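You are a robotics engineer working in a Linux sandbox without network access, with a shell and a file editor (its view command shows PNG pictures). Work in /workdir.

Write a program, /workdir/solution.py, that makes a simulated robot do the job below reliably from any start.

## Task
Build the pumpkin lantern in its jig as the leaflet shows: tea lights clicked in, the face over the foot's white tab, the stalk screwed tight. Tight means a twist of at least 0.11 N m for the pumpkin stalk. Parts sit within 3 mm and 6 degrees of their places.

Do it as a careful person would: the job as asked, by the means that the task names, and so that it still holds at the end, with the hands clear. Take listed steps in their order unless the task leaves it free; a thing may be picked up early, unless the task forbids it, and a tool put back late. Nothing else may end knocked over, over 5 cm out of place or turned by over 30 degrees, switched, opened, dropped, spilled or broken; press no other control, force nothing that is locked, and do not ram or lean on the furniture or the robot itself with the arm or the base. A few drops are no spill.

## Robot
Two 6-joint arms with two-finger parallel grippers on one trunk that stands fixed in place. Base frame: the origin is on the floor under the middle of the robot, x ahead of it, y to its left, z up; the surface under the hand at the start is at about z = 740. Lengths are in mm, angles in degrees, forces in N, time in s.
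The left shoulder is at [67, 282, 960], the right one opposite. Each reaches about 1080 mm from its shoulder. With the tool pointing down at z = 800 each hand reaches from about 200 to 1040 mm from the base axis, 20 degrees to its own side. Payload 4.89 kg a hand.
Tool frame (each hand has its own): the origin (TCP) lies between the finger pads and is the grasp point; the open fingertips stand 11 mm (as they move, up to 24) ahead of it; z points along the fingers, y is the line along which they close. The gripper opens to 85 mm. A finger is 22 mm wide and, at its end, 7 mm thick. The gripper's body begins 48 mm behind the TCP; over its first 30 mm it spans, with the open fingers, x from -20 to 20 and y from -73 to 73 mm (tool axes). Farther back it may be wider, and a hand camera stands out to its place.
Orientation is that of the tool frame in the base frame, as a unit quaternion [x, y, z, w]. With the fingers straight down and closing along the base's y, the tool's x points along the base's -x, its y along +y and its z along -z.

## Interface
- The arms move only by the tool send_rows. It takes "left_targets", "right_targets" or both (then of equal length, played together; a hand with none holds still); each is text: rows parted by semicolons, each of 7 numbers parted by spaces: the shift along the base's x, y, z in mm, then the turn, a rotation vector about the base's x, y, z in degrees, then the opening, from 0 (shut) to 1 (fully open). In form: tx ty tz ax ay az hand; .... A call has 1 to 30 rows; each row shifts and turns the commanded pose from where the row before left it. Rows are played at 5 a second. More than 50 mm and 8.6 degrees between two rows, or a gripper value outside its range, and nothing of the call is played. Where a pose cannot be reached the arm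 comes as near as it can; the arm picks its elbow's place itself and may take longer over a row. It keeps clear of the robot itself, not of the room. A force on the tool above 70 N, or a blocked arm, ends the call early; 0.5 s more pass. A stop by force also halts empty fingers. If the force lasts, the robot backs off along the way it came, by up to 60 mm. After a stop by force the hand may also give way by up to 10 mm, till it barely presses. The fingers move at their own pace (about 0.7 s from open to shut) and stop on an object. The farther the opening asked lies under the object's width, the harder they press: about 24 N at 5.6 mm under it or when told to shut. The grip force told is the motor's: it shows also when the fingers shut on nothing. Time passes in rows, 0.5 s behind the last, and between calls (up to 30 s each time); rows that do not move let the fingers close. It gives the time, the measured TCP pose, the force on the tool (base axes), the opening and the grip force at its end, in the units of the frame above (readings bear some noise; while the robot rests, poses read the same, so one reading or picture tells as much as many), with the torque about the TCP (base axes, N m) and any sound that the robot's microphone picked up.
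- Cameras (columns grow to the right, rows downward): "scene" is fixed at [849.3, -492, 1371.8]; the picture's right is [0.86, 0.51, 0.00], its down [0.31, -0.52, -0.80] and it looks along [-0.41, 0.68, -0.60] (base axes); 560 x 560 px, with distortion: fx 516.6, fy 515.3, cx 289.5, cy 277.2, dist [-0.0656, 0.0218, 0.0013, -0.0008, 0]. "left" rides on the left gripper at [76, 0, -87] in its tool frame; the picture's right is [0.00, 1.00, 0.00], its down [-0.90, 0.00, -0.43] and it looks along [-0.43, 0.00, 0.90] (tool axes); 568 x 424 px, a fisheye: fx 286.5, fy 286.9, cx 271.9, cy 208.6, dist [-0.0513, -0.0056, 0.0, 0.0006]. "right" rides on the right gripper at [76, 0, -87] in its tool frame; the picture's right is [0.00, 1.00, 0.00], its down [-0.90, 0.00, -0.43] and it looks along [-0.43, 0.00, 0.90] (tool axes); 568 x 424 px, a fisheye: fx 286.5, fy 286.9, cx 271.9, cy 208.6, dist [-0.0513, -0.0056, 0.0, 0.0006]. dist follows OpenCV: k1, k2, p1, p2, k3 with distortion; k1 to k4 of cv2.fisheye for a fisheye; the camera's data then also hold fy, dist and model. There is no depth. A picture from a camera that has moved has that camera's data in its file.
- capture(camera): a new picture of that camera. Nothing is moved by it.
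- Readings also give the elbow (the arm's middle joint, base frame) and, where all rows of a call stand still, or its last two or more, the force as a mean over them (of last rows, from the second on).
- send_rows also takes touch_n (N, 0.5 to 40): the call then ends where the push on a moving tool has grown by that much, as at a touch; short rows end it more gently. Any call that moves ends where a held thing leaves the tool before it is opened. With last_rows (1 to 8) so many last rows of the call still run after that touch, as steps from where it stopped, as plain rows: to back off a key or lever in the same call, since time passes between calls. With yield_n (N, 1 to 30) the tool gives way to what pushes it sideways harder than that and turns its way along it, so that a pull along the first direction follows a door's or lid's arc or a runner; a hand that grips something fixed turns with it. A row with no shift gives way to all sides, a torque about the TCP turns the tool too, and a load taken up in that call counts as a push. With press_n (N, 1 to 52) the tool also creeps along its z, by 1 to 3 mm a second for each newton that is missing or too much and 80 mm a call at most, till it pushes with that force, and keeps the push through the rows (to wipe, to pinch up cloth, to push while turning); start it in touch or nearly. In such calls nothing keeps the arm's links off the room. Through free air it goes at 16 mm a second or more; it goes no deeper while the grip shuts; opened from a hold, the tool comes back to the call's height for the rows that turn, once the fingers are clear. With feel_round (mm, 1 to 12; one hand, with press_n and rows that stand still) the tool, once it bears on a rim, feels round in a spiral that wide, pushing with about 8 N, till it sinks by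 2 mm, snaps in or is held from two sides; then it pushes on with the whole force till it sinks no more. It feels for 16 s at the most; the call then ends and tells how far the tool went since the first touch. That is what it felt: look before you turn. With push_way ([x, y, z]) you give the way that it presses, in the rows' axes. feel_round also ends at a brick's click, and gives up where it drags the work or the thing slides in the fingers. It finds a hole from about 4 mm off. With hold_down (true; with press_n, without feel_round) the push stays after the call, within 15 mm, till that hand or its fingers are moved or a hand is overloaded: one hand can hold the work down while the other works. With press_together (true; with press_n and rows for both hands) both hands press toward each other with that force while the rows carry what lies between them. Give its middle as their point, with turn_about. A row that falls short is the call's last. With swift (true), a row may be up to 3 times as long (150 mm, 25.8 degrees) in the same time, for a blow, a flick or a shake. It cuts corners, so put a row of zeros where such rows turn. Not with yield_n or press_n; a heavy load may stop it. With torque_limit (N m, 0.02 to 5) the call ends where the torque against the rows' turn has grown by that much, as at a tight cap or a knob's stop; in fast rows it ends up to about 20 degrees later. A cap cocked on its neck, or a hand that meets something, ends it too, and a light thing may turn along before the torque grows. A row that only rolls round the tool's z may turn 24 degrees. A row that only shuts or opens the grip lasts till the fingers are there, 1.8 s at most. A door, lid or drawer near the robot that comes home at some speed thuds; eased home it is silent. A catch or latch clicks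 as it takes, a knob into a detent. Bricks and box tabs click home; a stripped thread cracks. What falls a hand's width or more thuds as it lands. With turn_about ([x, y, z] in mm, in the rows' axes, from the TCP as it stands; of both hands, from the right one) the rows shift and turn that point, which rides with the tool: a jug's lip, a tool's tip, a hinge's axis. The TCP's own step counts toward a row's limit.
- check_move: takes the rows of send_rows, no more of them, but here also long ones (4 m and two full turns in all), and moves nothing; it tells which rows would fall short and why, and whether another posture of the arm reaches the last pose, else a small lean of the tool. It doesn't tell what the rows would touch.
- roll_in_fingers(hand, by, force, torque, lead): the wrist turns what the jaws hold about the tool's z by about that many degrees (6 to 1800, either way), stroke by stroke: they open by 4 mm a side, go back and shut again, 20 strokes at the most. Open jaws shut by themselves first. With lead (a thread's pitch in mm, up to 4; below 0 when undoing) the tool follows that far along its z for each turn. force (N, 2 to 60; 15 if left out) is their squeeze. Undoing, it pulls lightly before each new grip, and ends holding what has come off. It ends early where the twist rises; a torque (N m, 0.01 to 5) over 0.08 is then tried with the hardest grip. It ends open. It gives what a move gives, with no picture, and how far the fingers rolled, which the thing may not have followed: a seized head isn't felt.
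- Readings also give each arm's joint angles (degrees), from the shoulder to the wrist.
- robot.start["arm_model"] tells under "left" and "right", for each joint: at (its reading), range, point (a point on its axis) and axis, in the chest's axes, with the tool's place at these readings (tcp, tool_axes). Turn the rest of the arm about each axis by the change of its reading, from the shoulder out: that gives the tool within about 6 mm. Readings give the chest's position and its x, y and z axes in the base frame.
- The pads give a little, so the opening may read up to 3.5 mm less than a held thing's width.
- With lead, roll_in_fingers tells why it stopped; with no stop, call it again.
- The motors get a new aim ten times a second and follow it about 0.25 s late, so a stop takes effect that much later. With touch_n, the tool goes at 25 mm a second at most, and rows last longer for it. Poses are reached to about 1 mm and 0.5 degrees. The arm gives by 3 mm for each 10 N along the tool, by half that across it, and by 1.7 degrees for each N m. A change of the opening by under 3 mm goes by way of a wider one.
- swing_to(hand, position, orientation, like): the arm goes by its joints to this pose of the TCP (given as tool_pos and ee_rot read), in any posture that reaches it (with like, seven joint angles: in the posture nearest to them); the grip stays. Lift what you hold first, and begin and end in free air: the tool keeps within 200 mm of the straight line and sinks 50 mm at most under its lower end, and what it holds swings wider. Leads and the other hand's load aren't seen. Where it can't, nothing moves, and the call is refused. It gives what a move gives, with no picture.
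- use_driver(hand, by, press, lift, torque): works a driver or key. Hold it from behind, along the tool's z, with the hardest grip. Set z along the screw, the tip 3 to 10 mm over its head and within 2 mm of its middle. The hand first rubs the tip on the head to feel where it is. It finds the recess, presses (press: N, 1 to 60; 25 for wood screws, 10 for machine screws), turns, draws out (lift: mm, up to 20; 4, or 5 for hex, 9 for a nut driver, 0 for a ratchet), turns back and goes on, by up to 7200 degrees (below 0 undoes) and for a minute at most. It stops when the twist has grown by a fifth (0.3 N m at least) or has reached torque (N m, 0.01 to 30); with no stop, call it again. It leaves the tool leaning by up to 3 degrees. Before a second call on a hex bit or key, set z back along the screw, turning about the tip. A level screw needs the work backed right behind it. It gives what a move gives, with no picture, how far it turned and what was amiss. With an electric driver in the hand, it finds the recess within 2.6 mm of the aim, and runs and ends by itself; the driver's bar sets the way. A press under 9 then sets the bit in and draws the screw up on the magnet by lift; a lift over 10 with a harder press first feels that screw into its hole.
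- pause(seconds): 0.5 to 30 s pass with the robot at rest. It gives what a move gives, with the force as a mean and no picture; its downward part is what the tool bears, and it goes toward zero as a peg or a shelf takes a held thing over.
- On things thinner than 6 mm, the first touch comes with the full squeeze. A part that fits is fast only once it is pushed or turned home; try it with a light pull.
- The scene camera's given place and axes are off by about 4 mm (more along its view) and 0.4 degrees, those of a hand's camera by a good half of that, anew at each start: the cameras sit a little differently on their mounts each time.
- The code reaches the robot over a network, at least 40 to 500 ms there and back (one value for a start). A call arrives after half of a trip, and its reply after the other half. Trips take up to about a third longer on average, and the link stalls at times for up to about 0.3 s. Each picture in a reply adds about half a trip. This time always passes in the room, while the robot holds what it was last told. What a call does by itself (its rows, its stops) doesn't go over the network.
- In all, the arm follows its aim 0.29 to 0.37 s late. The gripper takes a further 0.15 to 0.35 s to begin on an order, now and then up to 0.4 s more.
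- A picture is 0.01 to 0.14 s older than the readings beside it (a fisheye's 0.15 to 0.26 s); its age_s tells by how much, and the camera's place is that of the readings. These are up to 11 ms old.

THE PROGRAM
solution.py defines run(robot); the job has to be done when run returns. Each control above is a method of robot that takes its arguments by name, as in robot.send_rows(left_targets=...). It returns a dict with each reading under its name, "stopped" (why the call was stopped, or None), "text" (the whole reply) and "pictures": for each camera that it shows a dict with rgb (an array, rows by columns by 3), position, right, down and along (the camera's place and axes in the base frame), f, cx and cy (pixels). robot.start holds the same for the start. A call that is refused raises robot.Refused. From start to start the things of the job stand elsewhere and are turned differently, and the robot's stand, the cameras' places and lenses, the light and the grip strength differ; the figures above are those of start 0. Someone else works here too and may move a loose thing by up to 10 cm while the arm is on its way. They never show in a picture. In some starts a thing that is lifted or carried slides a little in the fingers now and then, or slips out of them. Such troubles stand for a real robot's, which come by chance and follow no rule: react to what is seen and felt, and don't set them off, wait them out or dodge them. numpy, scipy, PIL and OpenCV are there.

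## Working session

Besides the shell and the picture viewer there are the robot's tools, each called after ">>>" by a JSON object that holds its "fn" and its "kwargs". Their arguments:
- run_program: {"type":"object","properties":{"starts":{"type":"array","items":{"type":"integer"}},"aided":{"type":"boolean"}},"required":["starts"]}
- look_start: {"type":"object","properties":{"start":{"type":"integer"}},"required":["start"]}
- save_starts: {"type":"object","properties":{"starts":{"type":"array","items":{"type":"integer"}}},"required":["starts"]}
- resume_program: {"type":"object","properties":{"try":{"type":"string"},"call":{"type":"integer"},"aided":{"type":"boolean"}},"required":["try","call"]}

Start 0 reads:
t: 0.0
left_tool_pos: [469.2, 306.4, 1052.1]
left_ee_rot: [0.0, 1.0, 0.0, 0.0]
left_contact_force: [-0.7, 0.1, -0.3]
left_wrist_torque: [-0.02, -0.01, 0.04]
left_gripper_width: 85.1
left_grip_force: 0.0
left_joint angles: [-2.9, -10.9, 0.0, 113.1, 102.3, 90.0, -2.9]
left_elbow: [-20.7, 410.3, 1376.5]
right_tool_pos: [605.5, -104.1, 1037.6]
right_ee_rot: [0.0, 1.0, 0.0, 0.0]
right_contact_force: [0.3, -1.2, 0.3]
right_wrist_torque: [0.03, -0.02, 0.03]
right_gripper_width: 85.2
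right_grip_force: 0.1
right_joint angles: [17.8, 18.2, 0.0, 84.1, 102.4, 90.0, 17.8]
right_elbow: [185.3, -374.3, 1364.0]
chest position: [-0.1, 0.1, 960.0]
chest axes: [[1.0, 0.0, 0.0], [0.0, 1.0, 0.0], [0.0, 0.0, 1.0]]
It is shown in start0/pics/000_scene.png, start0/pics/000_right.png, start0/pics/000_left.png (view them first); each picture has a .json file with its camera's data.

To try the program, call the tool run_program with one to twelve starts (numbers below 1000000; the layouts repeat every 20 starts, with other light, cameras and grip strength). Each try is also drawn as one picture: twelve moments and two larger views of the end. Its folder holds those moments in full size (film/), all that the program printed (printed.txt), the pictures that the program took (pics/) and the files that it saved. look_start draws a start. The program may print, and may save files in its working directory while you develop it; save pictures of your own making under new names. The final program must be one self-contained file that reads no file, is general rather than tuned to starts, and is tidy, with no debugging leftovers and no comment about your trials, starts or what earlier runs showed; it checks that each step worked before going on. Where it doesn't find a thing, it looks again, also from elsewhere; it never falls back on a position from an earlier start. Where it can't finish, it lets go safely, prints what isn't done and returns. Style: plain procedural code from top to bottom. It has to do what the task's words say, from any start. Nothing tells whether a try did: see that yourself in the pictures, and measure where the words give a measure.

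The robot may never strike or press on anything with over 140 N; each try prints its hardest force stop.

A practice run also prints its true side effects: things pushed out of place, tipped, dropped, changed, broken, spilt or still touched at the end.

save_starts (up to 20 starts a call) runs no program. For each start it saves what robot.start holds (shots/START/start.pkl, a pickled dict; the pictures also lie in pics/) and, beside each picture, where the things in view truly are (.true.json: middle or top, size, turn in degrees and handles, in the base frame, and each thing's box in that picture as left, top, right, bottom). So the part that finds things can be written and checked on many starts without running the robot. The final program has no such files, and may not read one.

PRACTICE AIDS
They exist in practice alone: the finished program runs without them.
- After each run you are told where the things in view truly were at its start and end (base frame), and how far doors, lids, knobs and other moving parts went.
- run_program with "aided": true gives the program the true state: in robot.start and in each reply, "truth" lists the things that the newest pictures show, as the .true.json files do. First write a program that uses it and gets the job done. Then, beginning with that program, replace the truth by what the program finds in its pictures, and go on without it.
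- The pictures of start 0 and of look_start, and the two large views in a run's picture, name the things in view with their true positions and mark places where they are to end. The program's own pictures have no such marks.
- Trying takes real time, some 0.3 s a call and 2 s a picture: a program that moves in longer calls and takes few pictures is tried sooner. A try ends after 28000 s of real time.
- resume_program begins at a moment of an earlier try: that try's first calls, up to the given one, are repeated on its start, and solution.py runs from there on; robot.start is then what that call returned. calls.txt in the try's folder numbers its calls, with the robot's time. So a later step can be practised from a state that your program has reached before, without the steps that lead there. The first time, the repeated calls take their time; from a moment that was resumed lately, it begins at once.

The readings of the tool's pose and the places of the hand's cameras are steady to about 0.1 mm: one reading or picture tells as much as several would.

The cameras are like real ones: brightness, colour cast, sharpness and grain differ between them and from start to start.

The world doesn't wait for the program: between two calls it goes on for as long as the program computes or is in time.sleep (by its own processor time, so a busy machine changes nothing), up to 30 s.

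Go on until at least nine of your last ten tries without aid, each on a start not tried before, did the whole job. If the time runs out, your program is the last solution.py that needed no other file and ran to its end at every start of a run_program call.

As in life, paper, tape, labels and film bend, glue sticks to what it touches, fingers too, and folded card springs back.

```bash
cd /workdir; ls -laR . | head -50; for f in start0/pics/*.json; do echo $f; cat $f; echo; done; nproc; free -g; python3 -c "import cv2, scipy, numpy; print(cv2.__version__, scipy.__version__, numpy.__version__)"
```

```text
.:
total 16
drwxr-xr-x  4 agent agent 4096 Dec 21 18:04 .
drwxr-xr-x 22 root  root  4096 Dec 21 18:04 ..
drwxr-xr-x  2 agent agent 4096 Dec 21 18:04 pics
drwxr-xr-x  3 agent agent 4096 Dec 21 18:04 start0

./pics:
total 8
drwxr-xr-x 2 agent agent 4096 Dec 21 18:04 .
drwxr-xr-x 4 agent agent 4096 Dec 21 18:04 ..

./start0:
total 12
drwxr-xr-x 3 agent agent 4096 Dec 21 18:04 .
drwxr-xr-x 4 agent agent 4096 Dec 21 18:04 ..
drwxr-xr-x 2 agent agent 4096 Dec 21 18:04 pics

./start0/pics:
total 1112
drwxr-xr-x 2 agent agent   4096 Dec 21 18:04 .
drwxr-xr-x 3 agent agent   4096 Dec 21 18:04 ..
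-rw-r--r-- 1 agent agent    267 Jan  1  1970 000_left.json
-rw-r--r-- 1 agent agent 343694 Jan  1  1970 000_left.png
-rw-r--r-- 1 agent agent    269 Jan  1  1970 000_right.json
-rw-r--r-- 1 agent agent 344211 Jan  1  1970 000_right.png
-rw-r--r-- 1 agent agent    274 Jan  1  1970 000_scene.json
-rw-r--r-- 1 agent agent 424880 Jan  1  1970 000_scene.png
start0/pics/000_left.json
{"position": [393.2, 306.9, 1139.7], "right": [0.0022, 1.0, 0.0016], "down": [0.9026, -0.0025, 0.4306], "along": [0.4306, 0.0005, -0.9026], "f": 286.5, "cx": 271.9, "cy": 208.6, "fy": 286.9, "dist": [-0.0513, -0.0056, 0.0, 0.0006], "model": "fisheye", "age_s": 0.177}
start0/pics/000_right.json
{"position": [529.7, -103.3, 1125.2], "right": [0.0028, 1.0, 0.0013], "down": [0.9026, -0.0031, 0.4305], "along": [0.4305, -0.0001, -0.9026], "f": 286.5, "cx": 271.9, "cy": 208.6, "fy": 286.9, "dist": [-0.0513, -0.0056, 0.0, 0.0006], "model": "fisheye", "age_s": 0.182}
start0/pics/000_scene.json
{"position": [849.3, -492.0, 1371.8], "right": [0.8575, 0.5145, 0.0], "down": [0.3102, -0.5171, -0.7978], "along": [-0.4104, 0.6841, -0.603], "f": 516.6, "cx": 289.5, "cy": 277.2, "fy": 515.3, "dist": [-0.0656, 0.0218, 0.0013, -0.0008, 0], "model": "radial", "age_s": 0.027}
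2
               total        used        free      shared  buff/cache   available
Mem:               3           0           3           0           0           3
Swap:              0           0           0
4.12.0 1.16.1 2.3.5
```

View /workdir/start0/pics/000_scene.png

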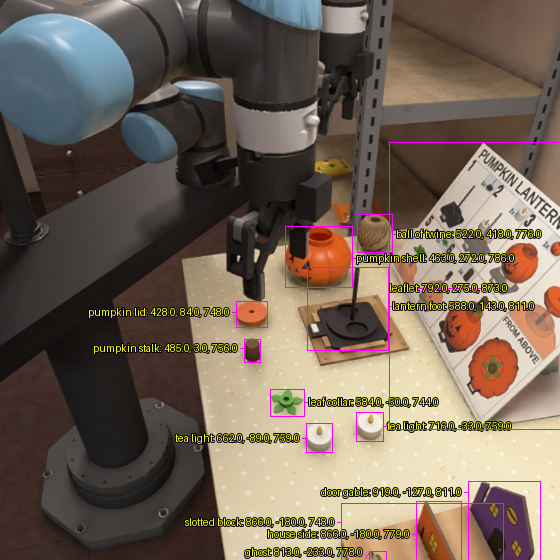

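View /workdir/start0/pics/000_right.png

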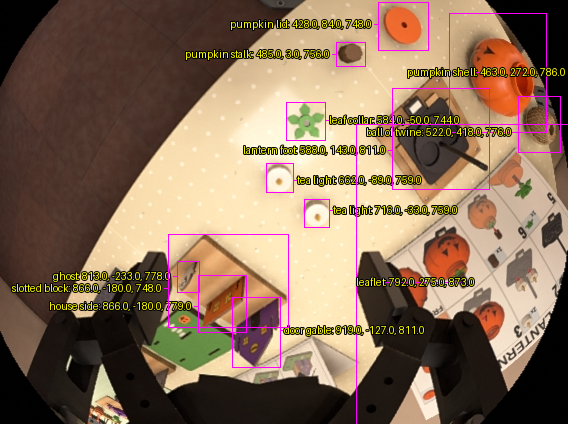

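View /workdir/start0/pics/000_left.png

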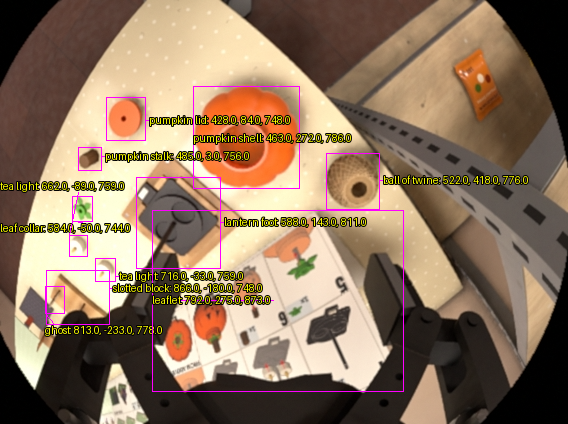

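>>> {"fn": "save_starts", "kwargs": {"starts": [0,1,2,3,4,5,6,7,8,9,10,11,12,13,14,15,16,17,18,19]}}

```text
shots/0: start.pkl, pics/000_scene.true.json, pics/000_right.true.json, pics/000_left.true.json
shots/1: start.pkl, pics/000_scene.true.json, pics/000_right.true.json, pics/000_left.true.json
shots/2: start.pkl, pics/000_scene.true.json, pics/000_right.true.json, pics/000_left.true.json
shots/3: start.pkl, pics/000_scene.true.json, pics/000_right.true.json, pics/000_left.true.json
shots/4: start.pkl, pics/000_scene.true.json, pics/000_right.true.json, pics/000_left.true.json
shots/5: start.pkl, pics/000_scene.true.json, pics/000_right.true.json, pics/000_left.true.json
shots/6: start.pkl, pics/000_scene.true.json, pics/000_right.true.json, pics/000_left.true.json
shots/7: start.pkl, pics/000_scene.true.json, pics/000_right.true.json, pics/000_left.true.json
shots/8: start.pkl, pics/000_scene.true.json, pics/000_right.true.json, pics/000_left.true.json
shots/9: start.pkl, pics/000_scene.true.json, pics/000_right.true.json, pics/000_left.true.json
shots/10: start.pkl, pics/000_scene.true.json, pics/000_right.true.json, pics/000_left.true.json
shots/11: start.pkl, pics/000_scene.true.json, pics/000_right.true.json, pics/000_left.true.json
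shots/12: start.pkl, pics/000_scene.true.json, pics/000_right.true.json, pics/000_left.true.json
shots/13: start.pkl, pics/000_scene.true.json, pics/000_right.true.json, pics/000_left.true.json
shots/14: start.pkl, pics/000_scene.true.json, pics/000_right.true.json, pics/000_left.true.json
shots/15: start.pkl, pics/000_scene.true.json, pics/000_right.true.json, pics/000_left.true.json
shots/16: start.pkl, pics/000_scene.true.json, pics/000_right.true.json, pics/000_left.true.json
shots/17: start.pkl, pics/000_scene.true.json, pics/000_right.true.json, pics/000_left.true.json
shots/18: start.pkl, pics/000_scene.true.json, pics/000_right.true.json, pics/000_left.true.json
shots/19: start.pkl, pics/000_scene.true.json, pics/000_right.true.json, pics/000_left.true.json
```

```bash
cd /workdir; ls -R shots/0; cat shots/0/pics/000_scene.true.json; echo; python3 -c "
import pickle
s=pickle.load(open('shots/0/start.pkl','rb'))
for k,v in s.items():
    if k=='pictures':
        for c,p in v.items():
            print(c,{a:(b if a!='rgb' else b.shape) for a,b in p.items()})
    else: print(k,repr(v))
"
```

```text
shots/0:
pics
start.pkl

shots/0/pics:
000_left.json
000_left.png
000_left.true.json
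000_right.json
000_right.png
000_right.true.json
000_scene.json
000_scene.png
000_scene.true.json
{"time_s": 0.0, "things": [{"name": "pumpkin shell", "centre": [463.0, 272.0, 786.0], "size": [136.0, 136.0, 93.0], "yaw": -10.0, "tilt": 0, "foot_top_z": [740.0, 833.0], "box": [285, 226, 352, 287]}, {"name": "pumpkin lid", "centre": [428.0, 84.0, 748.0], "size": [58.0, 58.0, 15.0], "yaw": 122.0, "tilt": 0, "foot_top_z": [740.0, 755.0], "box": [236, 301, 267, 327]}, {"name": "leaf collar", "centre": [584.0, -50.0, 744.0], "size": [51.0, 53.0, 9.0], "yaw": 114.0, "tilt": 0, "foot_top_z": [740.0, 749.0], "box": [270, 389, 304, 416]}, {"name": "tea light", "centre": [662.0, -89.0, 759.0], "size": [36.0, 36.0, 38.0], "yaw": -173.0, "tilt": 0, "foot_top_z": [740.0, 778.0], "box": [306, 423, 332, 452]}, {"name": "tea light", "centre": [716.0, -33.0, 759.0], "size": [36.0, 36.0, 38.0], "yaw": 58.0, "tilt": 0, "foot_top_z": [740.0, 778.0], "box": [356, 412, 383, 441]}, {"name": "pumpkin stalk", "centre": [485.0, 3.0, 756.0], "size": [26.0, 26.0, 32.0], "yaw": -135.0, "tilt": 0, "foot_top_z": [740.0, 772.0], "box": [244, 339, 260, 362]}, {"name": "ball of twine", "centre": [522.0, 418.0, 776.0], "size": [74.0, 74.0, 72.0], "yaw": -46.0, "tilt": 0, "foot_top_z": [740.0, 812.0], "box": [357, 214, 392, 252]}, {"name": "ghost", "centre": [813.0, -233.0, 778.0], "size": [46.0, 4.0, 67.0], "yaw": -45.0, "tilt": 0, "foot_top_z": [744.0, 811.0], "box": [369, 551, 386, 571]}, {"name": "lantern foot", "centre": [588.0, 143.0, 811.0], "size": [104.0, 130.0, 130.0], "yaw": -45.0, "tilt": 0, "foot_top_z": [746.0, 876.0], "box": [307, 267, 388, 350]}, {"name": "house side", "centre": [866.0, -180.0, 779.0], "size": [102.0, 4.0, 70.0], "yaw": -45.0, "tilt": 0, "foot_top_z": [744.0, 814.0], "box":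 [416, 501, 461, 571]}, {"name": "leaflet", "centre": [792.0, 275.0, 873.0], "size": [420.0, 193.0, 265.0], "yaw": -49.0, "tilt": 0, "foot_top_z": [740.0, 1005.0], "box": [389, 142, 583, 429]}, {"name": "door gable", "centre": [919.0, -127.0, 811.0], "size": [110.0, 4.0, 134.0], "yaw": -45.0, "tilt": 0, "foot_top_z": [744.0, 878.0], "box": [468, 481, 540, 570]}, {"name": "slotted block", "centre": [866.0, -180.0, 748.0], "size": [122.0, 190.0, 16.0], "yaw": -45.0, "tilt": 0, "foot_top_z": [740.0, 756.0], "box": [341, 503, 503, 572]}]}
stopped None
text 't: 0.0\nleft_tool_pos: [469.2, 306.4, 1052.1]\nleft_ee_rot: [0.0, 1.0, 0.0, 0.0]\nleft_contact_force: [-0.7, 0.1, -0.3]\nleft_wrist_torque: [-0.02, -0.01, 0.04]\nleft_gripper_width: 85.1\nleft_grip_force: 0.0\nleft_joint angles: [-2.9, -10.9, 0.0, 113.1, 102.3, 90.0, -2.9]\nleft_elbow: [-20.7, 410.3, 1376.5]\nright_tool_pos: [605.5, -104.1, 1037.6]\nright_ee_rot: [0.0, 1.0, 0.0, 0.0]\nright_contact_force: [0.3, -1.2, 0.3]\nright_wrist_torque: [0.03, -0.02, 0.03]\nright_gripper_width: 85.2\nright_grip_force: 0.1\nright_joint angles: [17.8, 18.2, 0.0, 84.1, 102.4, 90.0, 17.8]\nright_elbow: [185.3, -374.3, 1364.0]\nchest position: [-0.1, 0.1, 960.0]\nchest axes: [[1.0, 0.0, 0.0], [0.0, 1.0, 0.0], [0.0, 0.0, 1.0]]'
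t 0.0
left_tool_pos [469.2, 306.4, 1052.1]
left_ee_rot [0.0, 1.0, 0.0, 0.0]
left_contact_force [-0.7, 0.1, -0.3]
left_wrist_torque [-0.02, -0.01, 0.04]
left_gripper_width 85.1
left_grip_force 0.0
left_joint angles [-2.9, -10.9, 0.0, 113.1, 102.3, 90.0, -2.9]
left_elbow [-20.7, 410.3, 1376.5]
right_tool_pos [605.5, -104.1, 1037.6]
right_ee_rot [0.0, 1.0, 0.0, 0.0]
right_contact_force [0.3, -1.2, 0.3]
right_wrist_torque [0.03, -0.02, 0.03]
right_gripper_width 85.2
right_grip_force 0.1
right_joint angles [17.8, 18.2, 0.0, 84.1, 102.4, 90.0, 17.8]
right_elbow [185.3, -374.3, 1364.0]
chest position [-0.1, 0.1, 960.0]
chest axes [[1.0, 0.0, 0.0], [0.0, 1.0, 0.0], [0.0, 0.0, 1.0]]
scene {'position': array([ 849.3, -492. , 1371.8]), 'right': array([0.8575, 0.5145, 0.    ]), 'down': array([ 0.3102, -0.5171, -0.7978]), 'along': array([-0.4104,  0.6841, -0.603 ]), 'f': 516.6, 'cx': 289.5, 'cy': 277.2, 'fy': 515.3, 'dist': array([-0.0656,  0.0218,  0.0013, -0.0008,  0.    ]), 'model': 'radial', 'age_s': 0.027, 'rgb': (560, 560, 3)}
right {'position': array([ 529.7, -103.3, 1125.2]), 'right': array([0.0028, 1.    , 0.0013]), 'down': array([ 0.9026, -0.0031,  0.4305]), 'along': array([ 4.305e-01, -1.000e-04, -9.026e-01]), 'f': 286.5, 'cx': 271.9, 'cy': 208.6, 'fy': 286.9, 'dist': array([-0.0513, -0.0056,  0.    ,  0.0006]), 'model': 'fisheye', 'age_s': 0.182, 'rgb': (424, 568, 3)}
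left {'position': array([ 393.2,  306.9, 1139.7]), 'right': array([0.0022, 1.    , 0.0016]), 'down': array([ 0.9026, -0.0025,  0.4306]), 'along': array([ 4.306e-01,  5.000e-04, -9.026e-01]), 'f': 286.5, 'cx': 271.9, 'cy': 208.6, 'fy': 286.9, 'dist': array([-0.0513, -0.0056,  0.    ,  0.0006]), 'model': 'fisheye', 'age_s': 0.177, 'rgb': (424, 568, 3)}
arm_model {'left': {'at': [-2.91, -10.86, 0.0, 113.14, 102.27, 90.0, -2.91], 'range': [[-170.0, 170.0], [-95.0, 112.0], [0.0, 0.0], [2.0, 164.0], [-66.0, 273.0], [-170.0, 170.0], [-175.0, 175.0]], 'point': [[60.0, 420.0, 0.0], [67.0, 282.2, 0.0], [67.0, 282.2, 0.0], [-19.6, 408.9, 417.4], [362.9, 428.4, 334.0], [369.4, 301.6, 334.0], [469.2, 306.6, 234.0]], 'axis': [[0.0, 0.0, -1.0], [-0.0508, 0.9987, 0.0], [0.0, 0.0, 0.0], [-0.0508, 0.9987, 0.0], [0.0508, -0.9987, 0.0], [0.9987, 0.0508, 0.0], [0.0, 0.0, 1.0]], 'slides': [False, False, False, False, False, False, False], 'tcp': [469.2, 306.6, 92.0], 'tool_axes': [[-1.0, 0.0, 0.0], [0.0, 1.0, 0.0], [0.0, 0.0, -1.0]]}, 'right': {'at': [17.8, 18.25, 0.0, 84.11, 102.35, 90.01, 17.84], 'range': [[-170.0, 170.0], [-95.0, 112.0], [0.0, 0.0], [2.0, 164.0], [-66.0, 273.0], [-170.0, 170.0], [-175.0, 175.0]], 'point': [[60.0, -420.0, 0.0], [17.8, -288.6, 0.0], [17.8, -288.6, 0.0], [184.6, -372.7, 403.6], [549.2, -255.6, 319.7], [510.4, -134.7, 319.7], [605.6, -104.2, 219.7]], 'axis': [[0.0, 0.0, 1.0], [-0.3056, 0.9521, 0.0], [0.0, 0.0, 0.0], [-0.3056, 0.9521, 0.0], [0.3056, -0.9521, 0.0], [-0.9521, -0.3056, 0.0001], [0.0, -0.0002, -1.0]], 'slides': [False, False, False, False, False, False, False], 'tcp': [605.6, -104.2, 77.7], 'tool_axes': [[-1.0, 0.0007, 0.0], [0.0007, 1.0, -0.0002], [0.0, -0.0002, -1.0]]}}
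```

```bash
cd /workdir; mkdir -p dev; cat > dev/mont.py <<'E'
import pickle, numpy as np, cv2
for cam in ['scene','left','right']:
    ims=[]
    for i in range(20):
        s=pickle.load(open(f'shots/{i}/start.pkl','rb'))
        im=s['pictures'][cam]['rgb'][:,:,::-1].copy()
        cv2.putText(im,str(i),(5,25),0,0.9,(0,255,255),2)
        ims.append(im)
    for k in range(0,20,10):
        pass
    for k in range(0,20,6):
        g=ims[k:k+6]
        while len(g)<6: g.append(np.zeros_like(ims[0]))
        cv2.imwrite(f'dev/m_{cam}_{k}.png',np.vstack([np.hstack(g[:3]),np.hstack(g[3:])]))
E
python3 dev/mont.py
```

```text
(no output)
```

View /workdir/dev/m_scene_0.png

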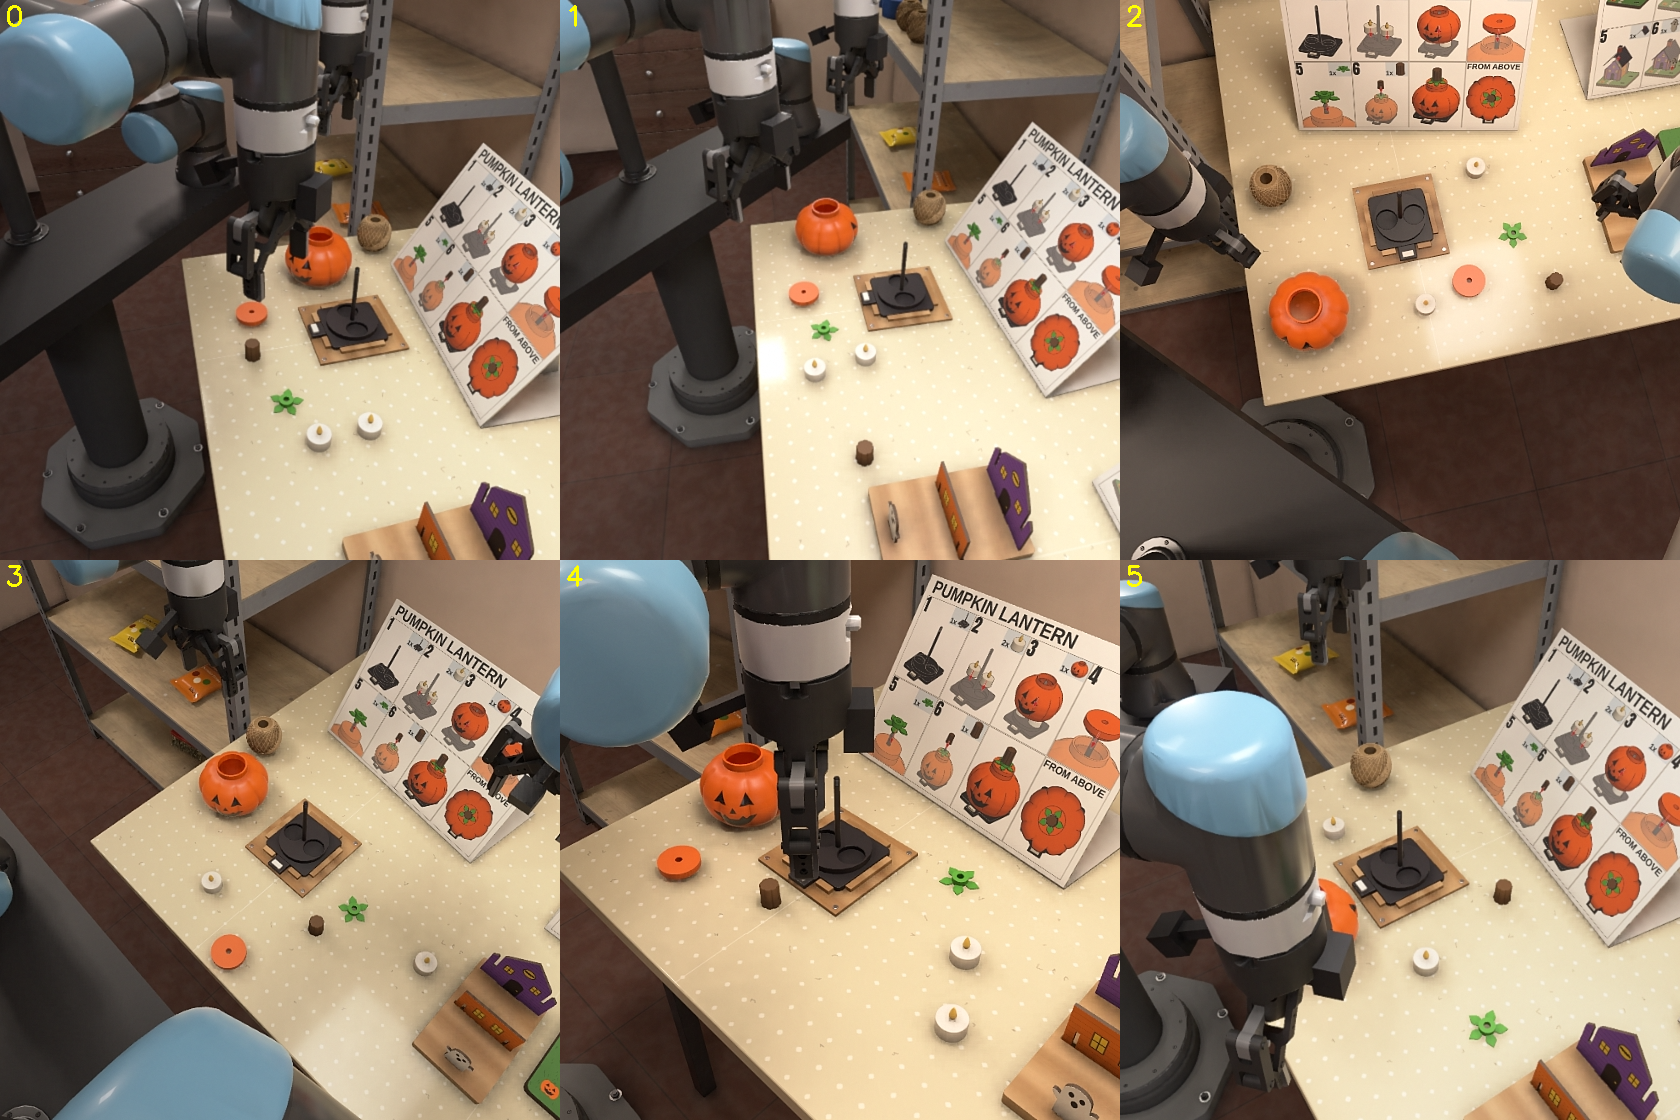

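View /workdir/dev/m_scene_6.png

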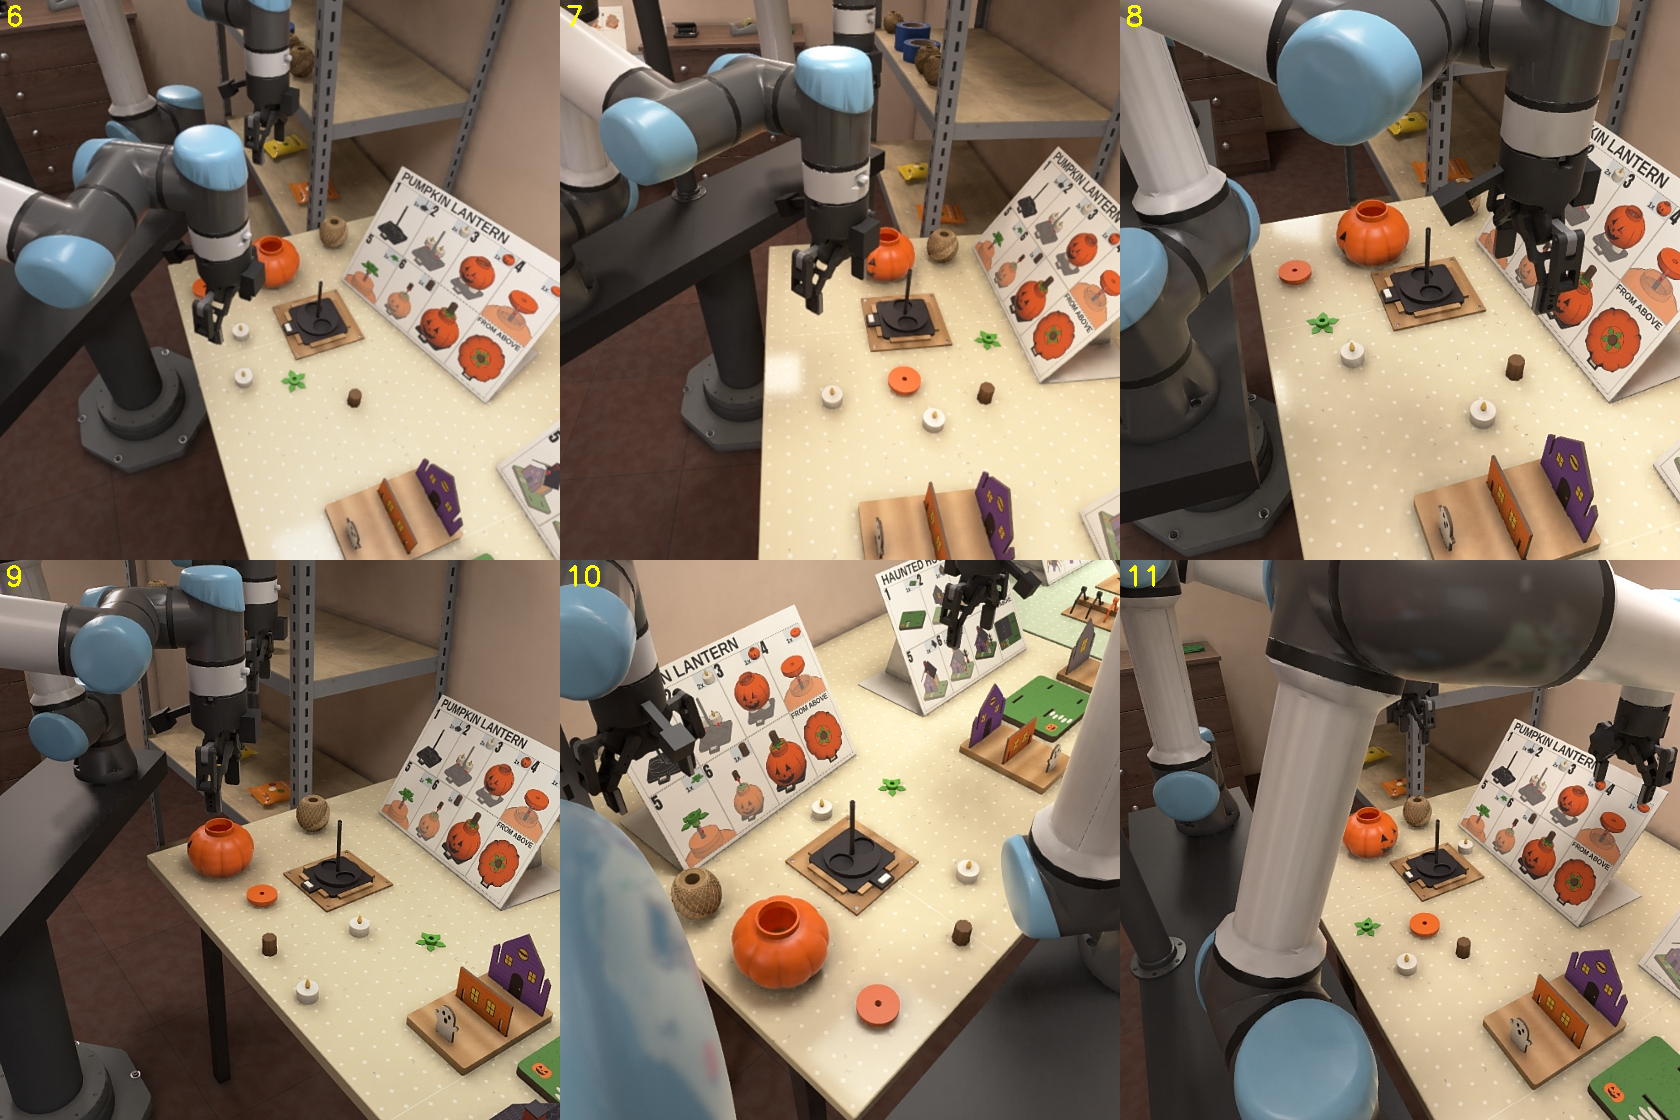

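```bash
cd /workdir; cat > dev/lay.py <<'E'
import pickle, json, numpy as np
for i in range(20):
    s=pickle.load(open(f'shots/{i}/start.pkl','rb'))
    T={}
    for c in ['scene','left','right']:
        for t in json.load(open(f'shots/{i}/pics/000_{c}.true.json'))['things']:
            T[(t['name'],tuple(t['centre']))]=t
    print(i,'L',s['left_tool_pos'],'R',s['right_tool_pos'],'cam',s['pictures']['scene']['position'], s['chest position'])
    print('   ', '; '.join(f"{t['name'].replace('pumpkin ','')} {int(t['centre'][0])},{int(t['centre'][1])},{int(t['foot_top_z'][0])} y{int(t['yaw'])}" for k,t in sorted(T.items()) if t['name'] in ('pumpkin shell','pumpkin lid','leaf collar','tea light','pumpkin stalk','lantern foot','leaflet')))
    print('    other:', [t['name'] for k,t in sorted(T.items()) if t['name'] not in ('pumpkin shell','pumpkin lid','leaf collar','tea light','pumpkin stalk','lantern foot','leaflet')])
E
python3 dev/lay.py
```

```text
0 L [469.2, 306.4, 1052.1] R [605.5, -104.1, 1037.6] cam [ 849.3 -492.  1371.8] [-0.1, 0.1, 960.0]
    lantern foot 588,143,746 y-45; leaf collar 584,-50,740 y114; leaflet 792,275,740 y-49; lid 428,84,740 y122; shell 463,272,740 y-10; stalk 485,3,740 y-135; tea light 662,-89,740 y-173; tea light 716,-33,740 y58
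    other: ['ball of twine', 'door gable', 'ghost', 'house side', 'slotted block']
1 L [444.3, 166.5, 1050.6] R [529.4, -184.2, 1057.1] cam [ 949.5 -573.4 1425. ] [0.0, 0.0, 959.9]
    lantern foot 624,37,746 y-45; leaf collar 564,-105,740 y42; lid 478,-59,740 y-101; shell 409,108,740 y122; stalk 760,-270,740 y-14; tea light 608,-191,740 y172; tea light 659,-116,740 y86
    other: ['ball of twine', 'ball of twine']
2 L [364.0, 135.0, 1029.5] R [676.1, -314.4, 1019.0] cam [ 312.6 -195.3 1722.9] [0.1, 0.2, 960.0]
    lantern foot 588,1,746 y-45; leaf collar 690,-173,740 y70; lid 567,-155,740 y82; shell 366,43,740 y-72; stalk 649,-282,740 y26; tea light 489,-114,740 y-129; tea light 760,-51,740 y121
    other: ['ball of twine', 'door gable', 'ghost', 'house roof', 'house side', 'slotted block']
3 L [497.0, 259.5, 1055.6] R [593.9, -210.6, 1084.2] cam [ 135.3 -260.9 1569.7] [-0.1, -0.0, 960.0]
    lantern foot 517,85,746 y-90; leaf collar 497,-71,740 y-97; leaflet 844,36,740 y-98; lid 291,23,740 y-103; shell 520,265,740 y-55; stalk 425,-46,740 y-89; tea light 355,141,740 y-40; tea light 503,-217,740 y-22
    other: ['ball of twine', 'door gable', 'ghost', 'house side', 'slotted block']
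4 L [456.9, 324.9, 1090.9] R [611.4, -141.8, 1009.3] cam [ 639.7 -568.8 1364.2] [-0.1, -0.0, 959.9]
    lantern foot 624,107,746 y-45; leaf collar 792,67,740 y-105; lid 419,102,740 y-25; shell 499,237,740 y-10; stalk 547,36,740 y-51; tea light 753,-156,740 y17; tea light 781,-60,740 y-78
    other: ['ball of twine', 'door gable', 'ghost', 'house side', 'slotted block']
5 L [506.1, 240.7, 1062.5] R [643.4, -288.7, 1006.6] cam [ 791.8 -520.5 1489.3] [-0.0, -0.1, 960.0]
    lantern foot 624,107,746 y-45; leaf collar 800,-113,740 y153; lid 374,182,740 y49; shell 540,-30,740 y130; stalk 795,105,740 y86; tea light 504,183,740 y-153; tea light 707,-39,740 y-141
    other: ['ball of twine', 'door gable', 'ghost', 'house roof', 'house side', 'slotted block']
6 L [439.8, 177.6, 1089.7] R [538.3, -156.4, 1009.8] cam [ 800.2 -520.4 1566.5] [-0.0, -0.0, 959.9]
    lantern foot 588,72,746 y-45; leaf collar 614,-74,740 y-10; lid 321,60,740 y-1; shell 437,180,740 y-46; stalk 735,-67,740 y96; tea light 460,-18,740 y17; tea light 520,-115,740 y-96
    other: ['ball of twine', 'door gable', 'ghost', 'house side', 'slotted block']
7 L [366.1, 128.4, 1085.1] R [621.0, -225.4, 1002.0] cam [ 928.6 -592.1 1415.1] [0.0, 0.0, 959.9]
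    lantern foot 588,1,746 y-45; leaf collar 758,71,740 y4; lid 685,-121,740 y-7; shell 463,131,740 y-10; stalk 812,-60,740 y42; tea light 609,-229,740 y55; tea light 768,-160,740 y-113
    other: ['ball of twine', 'ball of twine', 'door gable', 'ghost', 'house side', 'slotted block']
8 L [560.1, -14.0, 1002.9] R [469.2, -581.5, 1036.4] cam [ 225.7 -975.4 1408.9] [-0.1, 0.0, 960.1]
    lantern foot 467,-265,746 y-90; leaf collar 295,-286,740 y77; leaflet 729,-352,740 y-85; lid 272,-155,740 y67; shell 424,-120,740 y-88; stalk 547,-477,740 y131; tea light 324,-378,740 y107; tea light 470,-538,740 y83
    other: ['ball of twine', 'door gable', 'garden base', 'ghost', 'house roof', 'house side', 'slotted block']
9 L [484.6, 281.3, 1094.7] R [541.2, -146.0, 1074.8] cam [ 811.8 -978.4 1521.7] [0.1, -0.1, 960.0]
    lantern foot 659,143,746 y-45; leaf collar 859,-3,740 y-17; lid 538,59,740 y-128; shell 428,161,740 y-82; stalk 587,-85,740 y-151; tea light 671,-179,740 y43; tea light 730,0,740 y-53
    other: ['ball of twine', 'ball of twine']
10 L [557.2, -60.2, 1022.9] R [507.1, -618.6, 1026.6] cam [  35.3  169.2 1474.1] [-0.1, 0.1, 959.9]
    lantern foot 467,-315,746 y-90; leaf collar 559,-506,740 y-11; leaflet 749,-935,740 y-90; leaflet 755,-317,740 y-87; lid 276,-147,740 y133; shell 430,-116,740 y47; stalk 262,-315,740 y-68; tea light 327,-421,740 y113; tea light 597,-363,740 y153
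    other: ['ball of twine', 'door gable', 'garden base', 'ghost', 'house roof', 'house side', 'slotted block']
11 L [520.2, 209.3, 999.0] R [681.5, -222.8, 1025.7] cam [  35.  -644.8 1387.3] [-0.2, 0.1, 960.2]
    lantern foot 467,35,746 y-90; leaf collar 270,-52,740 y-88; leaflet 721,-45,740 y-90; leaflet 749,-585,740 y-90; lid 367,-106,740 y144; shell 392,195,740 y25; stalk 396,-195,740 y-120; tea light 290,-175,740 y86; tea light 582,67,740 y-168
    other: ['ball of twine', 'door gable', 'ghost', 'house side', 'slotted block']
12 L [364.3, 133.8, 1024.5] R [571.0, -212.4, 1014.1] cam [ 863.5 -590.1 1418.6] [-0.2, 0.0, 960.0]
    lantern foot 588,1,746 y-45; leaf collar 437,-76,740 y92; lid 341,-50,740 y-41; shell 463,131,740 y-10; stalk 716,-108,740 y-87; tea light 566,-157,740 y150; tea light 784,-33,740 y115
    other: ['ball of twine', 'ball of twine', 'door gable', 'ghost', 'house side', 'slotted block']
13 L [471.5, 303.0, 1034.0] R [542.3, -142.5, 1079.7] cam [ 815.1 -458.8 1565.7] [0.1, -0.1, 960.0]
    lantern foot 659,72,746 y-45; leaf collar 696,-155,740 y-72; lid 599,-108,740 y155; shell 531,235,740 y59; stalk 775,-51,740 y-81; tea light 477,82,740 y125; tea light 555,-3,740 y46
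    other: ['ball of twine', 'ball of twine']
14 L [415.7, 229.0, 1033.4] R [578.9, -149.0, 1019.2] cam [  416.3 -1024.2  1594. ] [-0.0, 0.1, 960.1]
    lantern foot 624,37,746 y-45; leaf collar 700,-73,740 y-125; lid 364,57,740 y-68; shell 480,164,740 y-177; stalk 857,-117,740 y-73; tea light 394,-27,740 y18; tea light 595,-114,740 y-152
    other: ['ball of twine', 'ball of twine', 'door gable', 'ghost', 'house side', 'slotted block']
15 L [727.9, 301.7, 1050.4] R [638.2, -261.2, 985.2] cam [ -77.4  112.6 1474.4] [-0.2, -0.1, 960.1]
    lantern foot 588,1,746 y-45; leaf collar 729,-84,740 y-93; leaflet 816,216,740 y-49; lid 606,-158,740 y154; shell 376,-11,740 y126; stalk 718,-173,740 y-116; tea light 614,-289,740 y-18; tea light 761,16,740 y8
    other: ['ball of twine', 'door gable', 'ghost', 'house roof', 'house side', 'slotted block']
16 L [424.9, 210.5, 1086.9] R [605.7, -177.4, 1075.8] cam [-150.1   84.7 1883.8] [-0.1, -0.0, 959.8]
    lantern foot 588,72,746 y-45; leaf collar 861,5,740 y37; lid 434,-66,740 y-142; shell 422,172,740 y-154; stalk 648,-46,740 y-172; tea light 548,-82,740 y-9; tea light 755,-196,740 y38
    other: ['ball of twine', 'door gable', 'ghost', 'house side', 'slotted block']
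17 L [458.4, 322.5, 1068.7] R [552.0, -97.7, 1023.8] cam [ 818.  -452.4 1541.2] [0.1, -0.1, 959.9]
    lantern foot 624,178,746 y-45; leaf collar 584,-67,740 y-109; lid 698,-18,740 y-65; shell 499,308,740 y-10; stalk 792,155,740 y28; tea light 431,157,740 y63; tea light 924,72,740 y45
    other: ['ball of twine', 'ball of twine', 'ghost', 'house side', 'slotted block']
18 L [503.7, 246.3, 1026.5] R [663.8, -293.9, 993.7] cam [ 999.  -555.9 1421.9] [-0.0, 0.0, 960.0]
    lantern foot 659,72,746 y-45; leaf collar 686,-209,740 y-105; leaflet 860,313,740 y-41; lid 583,-61,740 y-89; shell 501,184,740 y-103; stalk 789,167,740 y102; tea light 734,-126,740 y-17; tea light 790,-39,740 y-133
    other: ['ball of twine', 'ball of twine', 'door gable', 'ghost', 'house roof', 'house side', 'slotted block']
19 L [487.2, 277.4, 1021.7] R [599.2, -171.6, 1007.3] cam [ 165.4  251.2 1714.7] [-0.1, 0.2, 960.1]
    lantern foot 467,35,746 y-90; leaf collar 543,-183,740 y-48; leaflet 773,-36,740 y-91; lid 341,-106,740 y-79; shell 356,211,740 y-86; stalk 469,-238,740 y-146; tea light 284,-6,740 y124; tea light 440,-113,740 y176
    other: ['ball of twine', 'ball of twine', 'door gable', 'ghost', 'house side', 'slotted block']
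```

```bash
cd /workdir; python3 -c "
import pickle, cv2, numpy as np
s=pickle.load(open('shots/4/start.pkl','rb'))
im=s['pictures']['scene']['rgb'][:,:,::-1]
a=cv2.resize(im[0:340,300:560],None,fx=3,fy=3,interpolation=cv2.INTER_CUBIC)
s=pickle.load(open('shots/2/start.pkl','rb'))
im=s['pictures']['scene']['rgb'][:,:,::-1]
b=cv2.resize(im[0:340,150:410],None,fx=3,fy=3,interpolation=cv2.INTER_CUBIC)
cv2.imwrite('dev/a.png',np.hstack([a,b]))
"
```

```text
(no output)
```

View /workdir/dev/a.png

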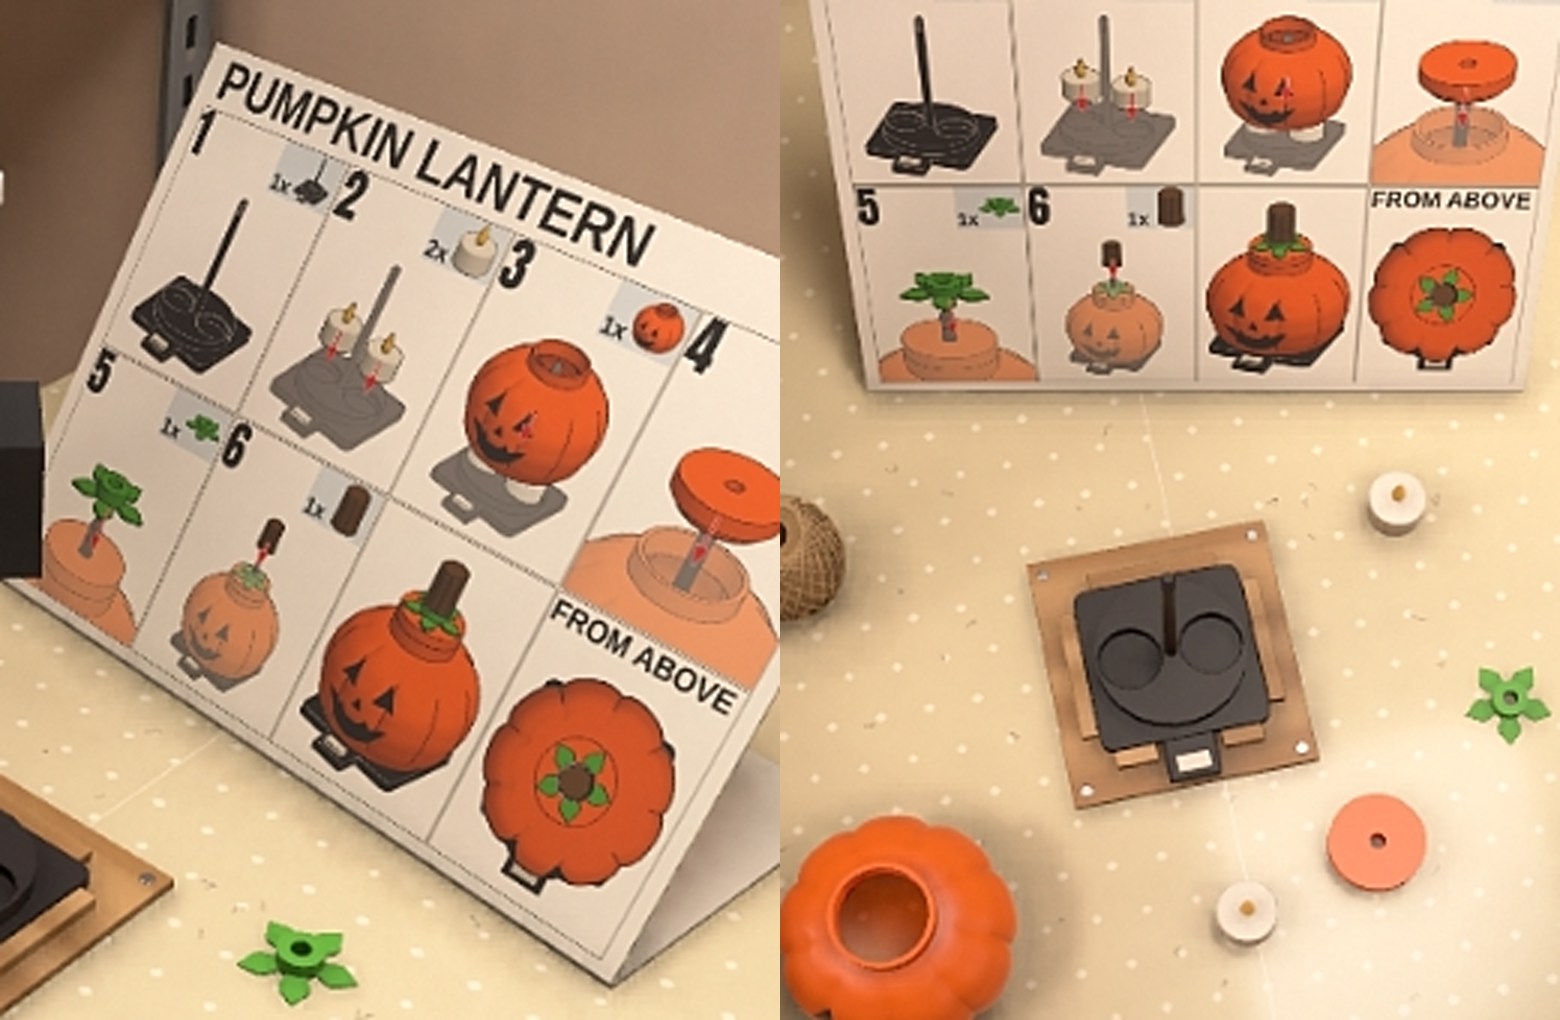

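```bash
cd /workdir; cat > dev/base.py <<'E'
import numpy as np, cv2, pickle, time
from scipy.spatial.transform import Rotation as Rot
DOWN = np.array([[-1.,0,0],[0,1,0],[0,0,-1]])
def Rz(d): return Rot.from_euler('z',d,degrees=True).as_matrix()
def Ry(d): return Rot.from_euler('y',d,degrees=True).as_matrix()
def Rx(d): return Rot.from_euler('x',d,degrees=True).as_matrix()
S={}
LOG=[]
def pose(h):
    r=S['r']
    return np.array(r[h+'_tool_pos'],float), Rot.from_quat(r[h+'_ee_rot']).as_matrix()
def call(name,**k):
    t=time.time()
    r=getattr(S['robot'],name)(**k)
    if name!='check_move' and 'left_tool_pos' in r: S['r']=r
    return r
def rows_to(h,p,R,g,step=45,turn=8):
    p0,R0=pose(h)
    d=np.array(p)-p0; rv=Rot.from_matrix(R@R0.T).as_rotvec(degrees=True)
    n=max(1,int(np.ceil(max(np.linalg.norm(d)/step,np.linalg.norm(rv)/turn))))
    return [list(d/n)+list(rv/n)+[g]]*n
def txt(rows): return '; '.join(' '.join(f'{v:.3f}' for v in r) for r in rows)
def move(h,p,R,g=1,step=45,turn=8,**k):
    rows=rows_to(h,p,R,g,step,turn)+[[0]*6+[g]]
    while rows:
        r=call('send_rows',**{h+'_targets':txt(rows[:30])},**k); rows=rows[30:]
        if r['stopped']: print('STOP',r['stopped']); break
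    return r
def snap(h,tag=''):
    r=call('capture',camera=h)
    pic=r['pictures'][h]
    LOG.append(dict(tag=tag,cam=h,pic=pic,r={k:v for k,v in S['r'].items() if k!='pictures'}))
    return pic
def dump():
    pickle.dump(LOG,open('log.pkl','wb'))
def truth(name):
    return [t for t in S['T'] if t['name']==name]
def look(h,target,yaw,dist,tilt=0,tag=''):
    R=Rz(yaw)@Ry(tilt)@DOWN
    cam=np.array([76,0,-87.]); al=np.array([-.43,0,.9026])
    p=np.array(target)-R@(cam+al*dist)
    r=move(h,p,R)
    print(tag,np.round(p),np.round(pose(h)[0]-p,2),np.round(Rot.from_matrix(pose(h)[1]@R.T).as_rotvec(degrees=True),2),S['r'][h+'_joint angles'])
    return snap(h,tag)
E
cat > dev/e1.py <<'E'
def run(robot):
    S['robot']=robot; S['r']=robot.start
    print(robot.start['truth'])
    S['T']=robot.start['truth']
    r=move('left',[400,330,1060],DOWN)
    print(r['text']); print({k:v for k,v in r.items() if k not in('text','truth','pictures')}, list(r['pictures']))
    r=call('capture',camera='right'); print(r['text'], list(r))
    r=call('check_move',right_targets='500 0 -200 0 0 0 1'); print(r)
    h='right'
    look(h,[428,84,748],45,190,0,'lid')
    look(h,[485,3,756],45,170,0,'stalk')
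    look(h,[584,-50,744],45,150,0,'leaf')
    look(h,[662,-89,755],45,170,0,'tea')
    look(h,[662,-89,855],45,170,-30,'x')
    look(h,[662,-89,755],45,170,-30,'tea side')
    look(h,[584,-50,744],45,160,-30,'leaf side')
    look(h,[485,3,756],45,170,-30,'stalk side')
    look(h,[428,84,748],60,170,-35,'lid side')
    look(h,[590,150,900],45,250,0,'x')
    look(h,[590,150,770],45,260,0,'foot')
    look(h,[590,150,770],45,260,25,'foot top')
    look(h,[590,150,810],45,230,-20,'foot side')
    look(h,[770,210,870],41,290,-25,'leaflet')
    look(h,[820,70,810],41,200,-25,'leaflet2')
    look(h,[620,-100,850],0,250,0,'x')
    move(h,[500,-250,1000],DOWN)
    h='left'
    look(h,[463,272,800],0,220,0,'shell')
    look(h,[463,272,800],0,220,25,'shell top')
    dump()
E
cat dev/base.py dev/e1.py > solution.py
```

```text
(no output)
```

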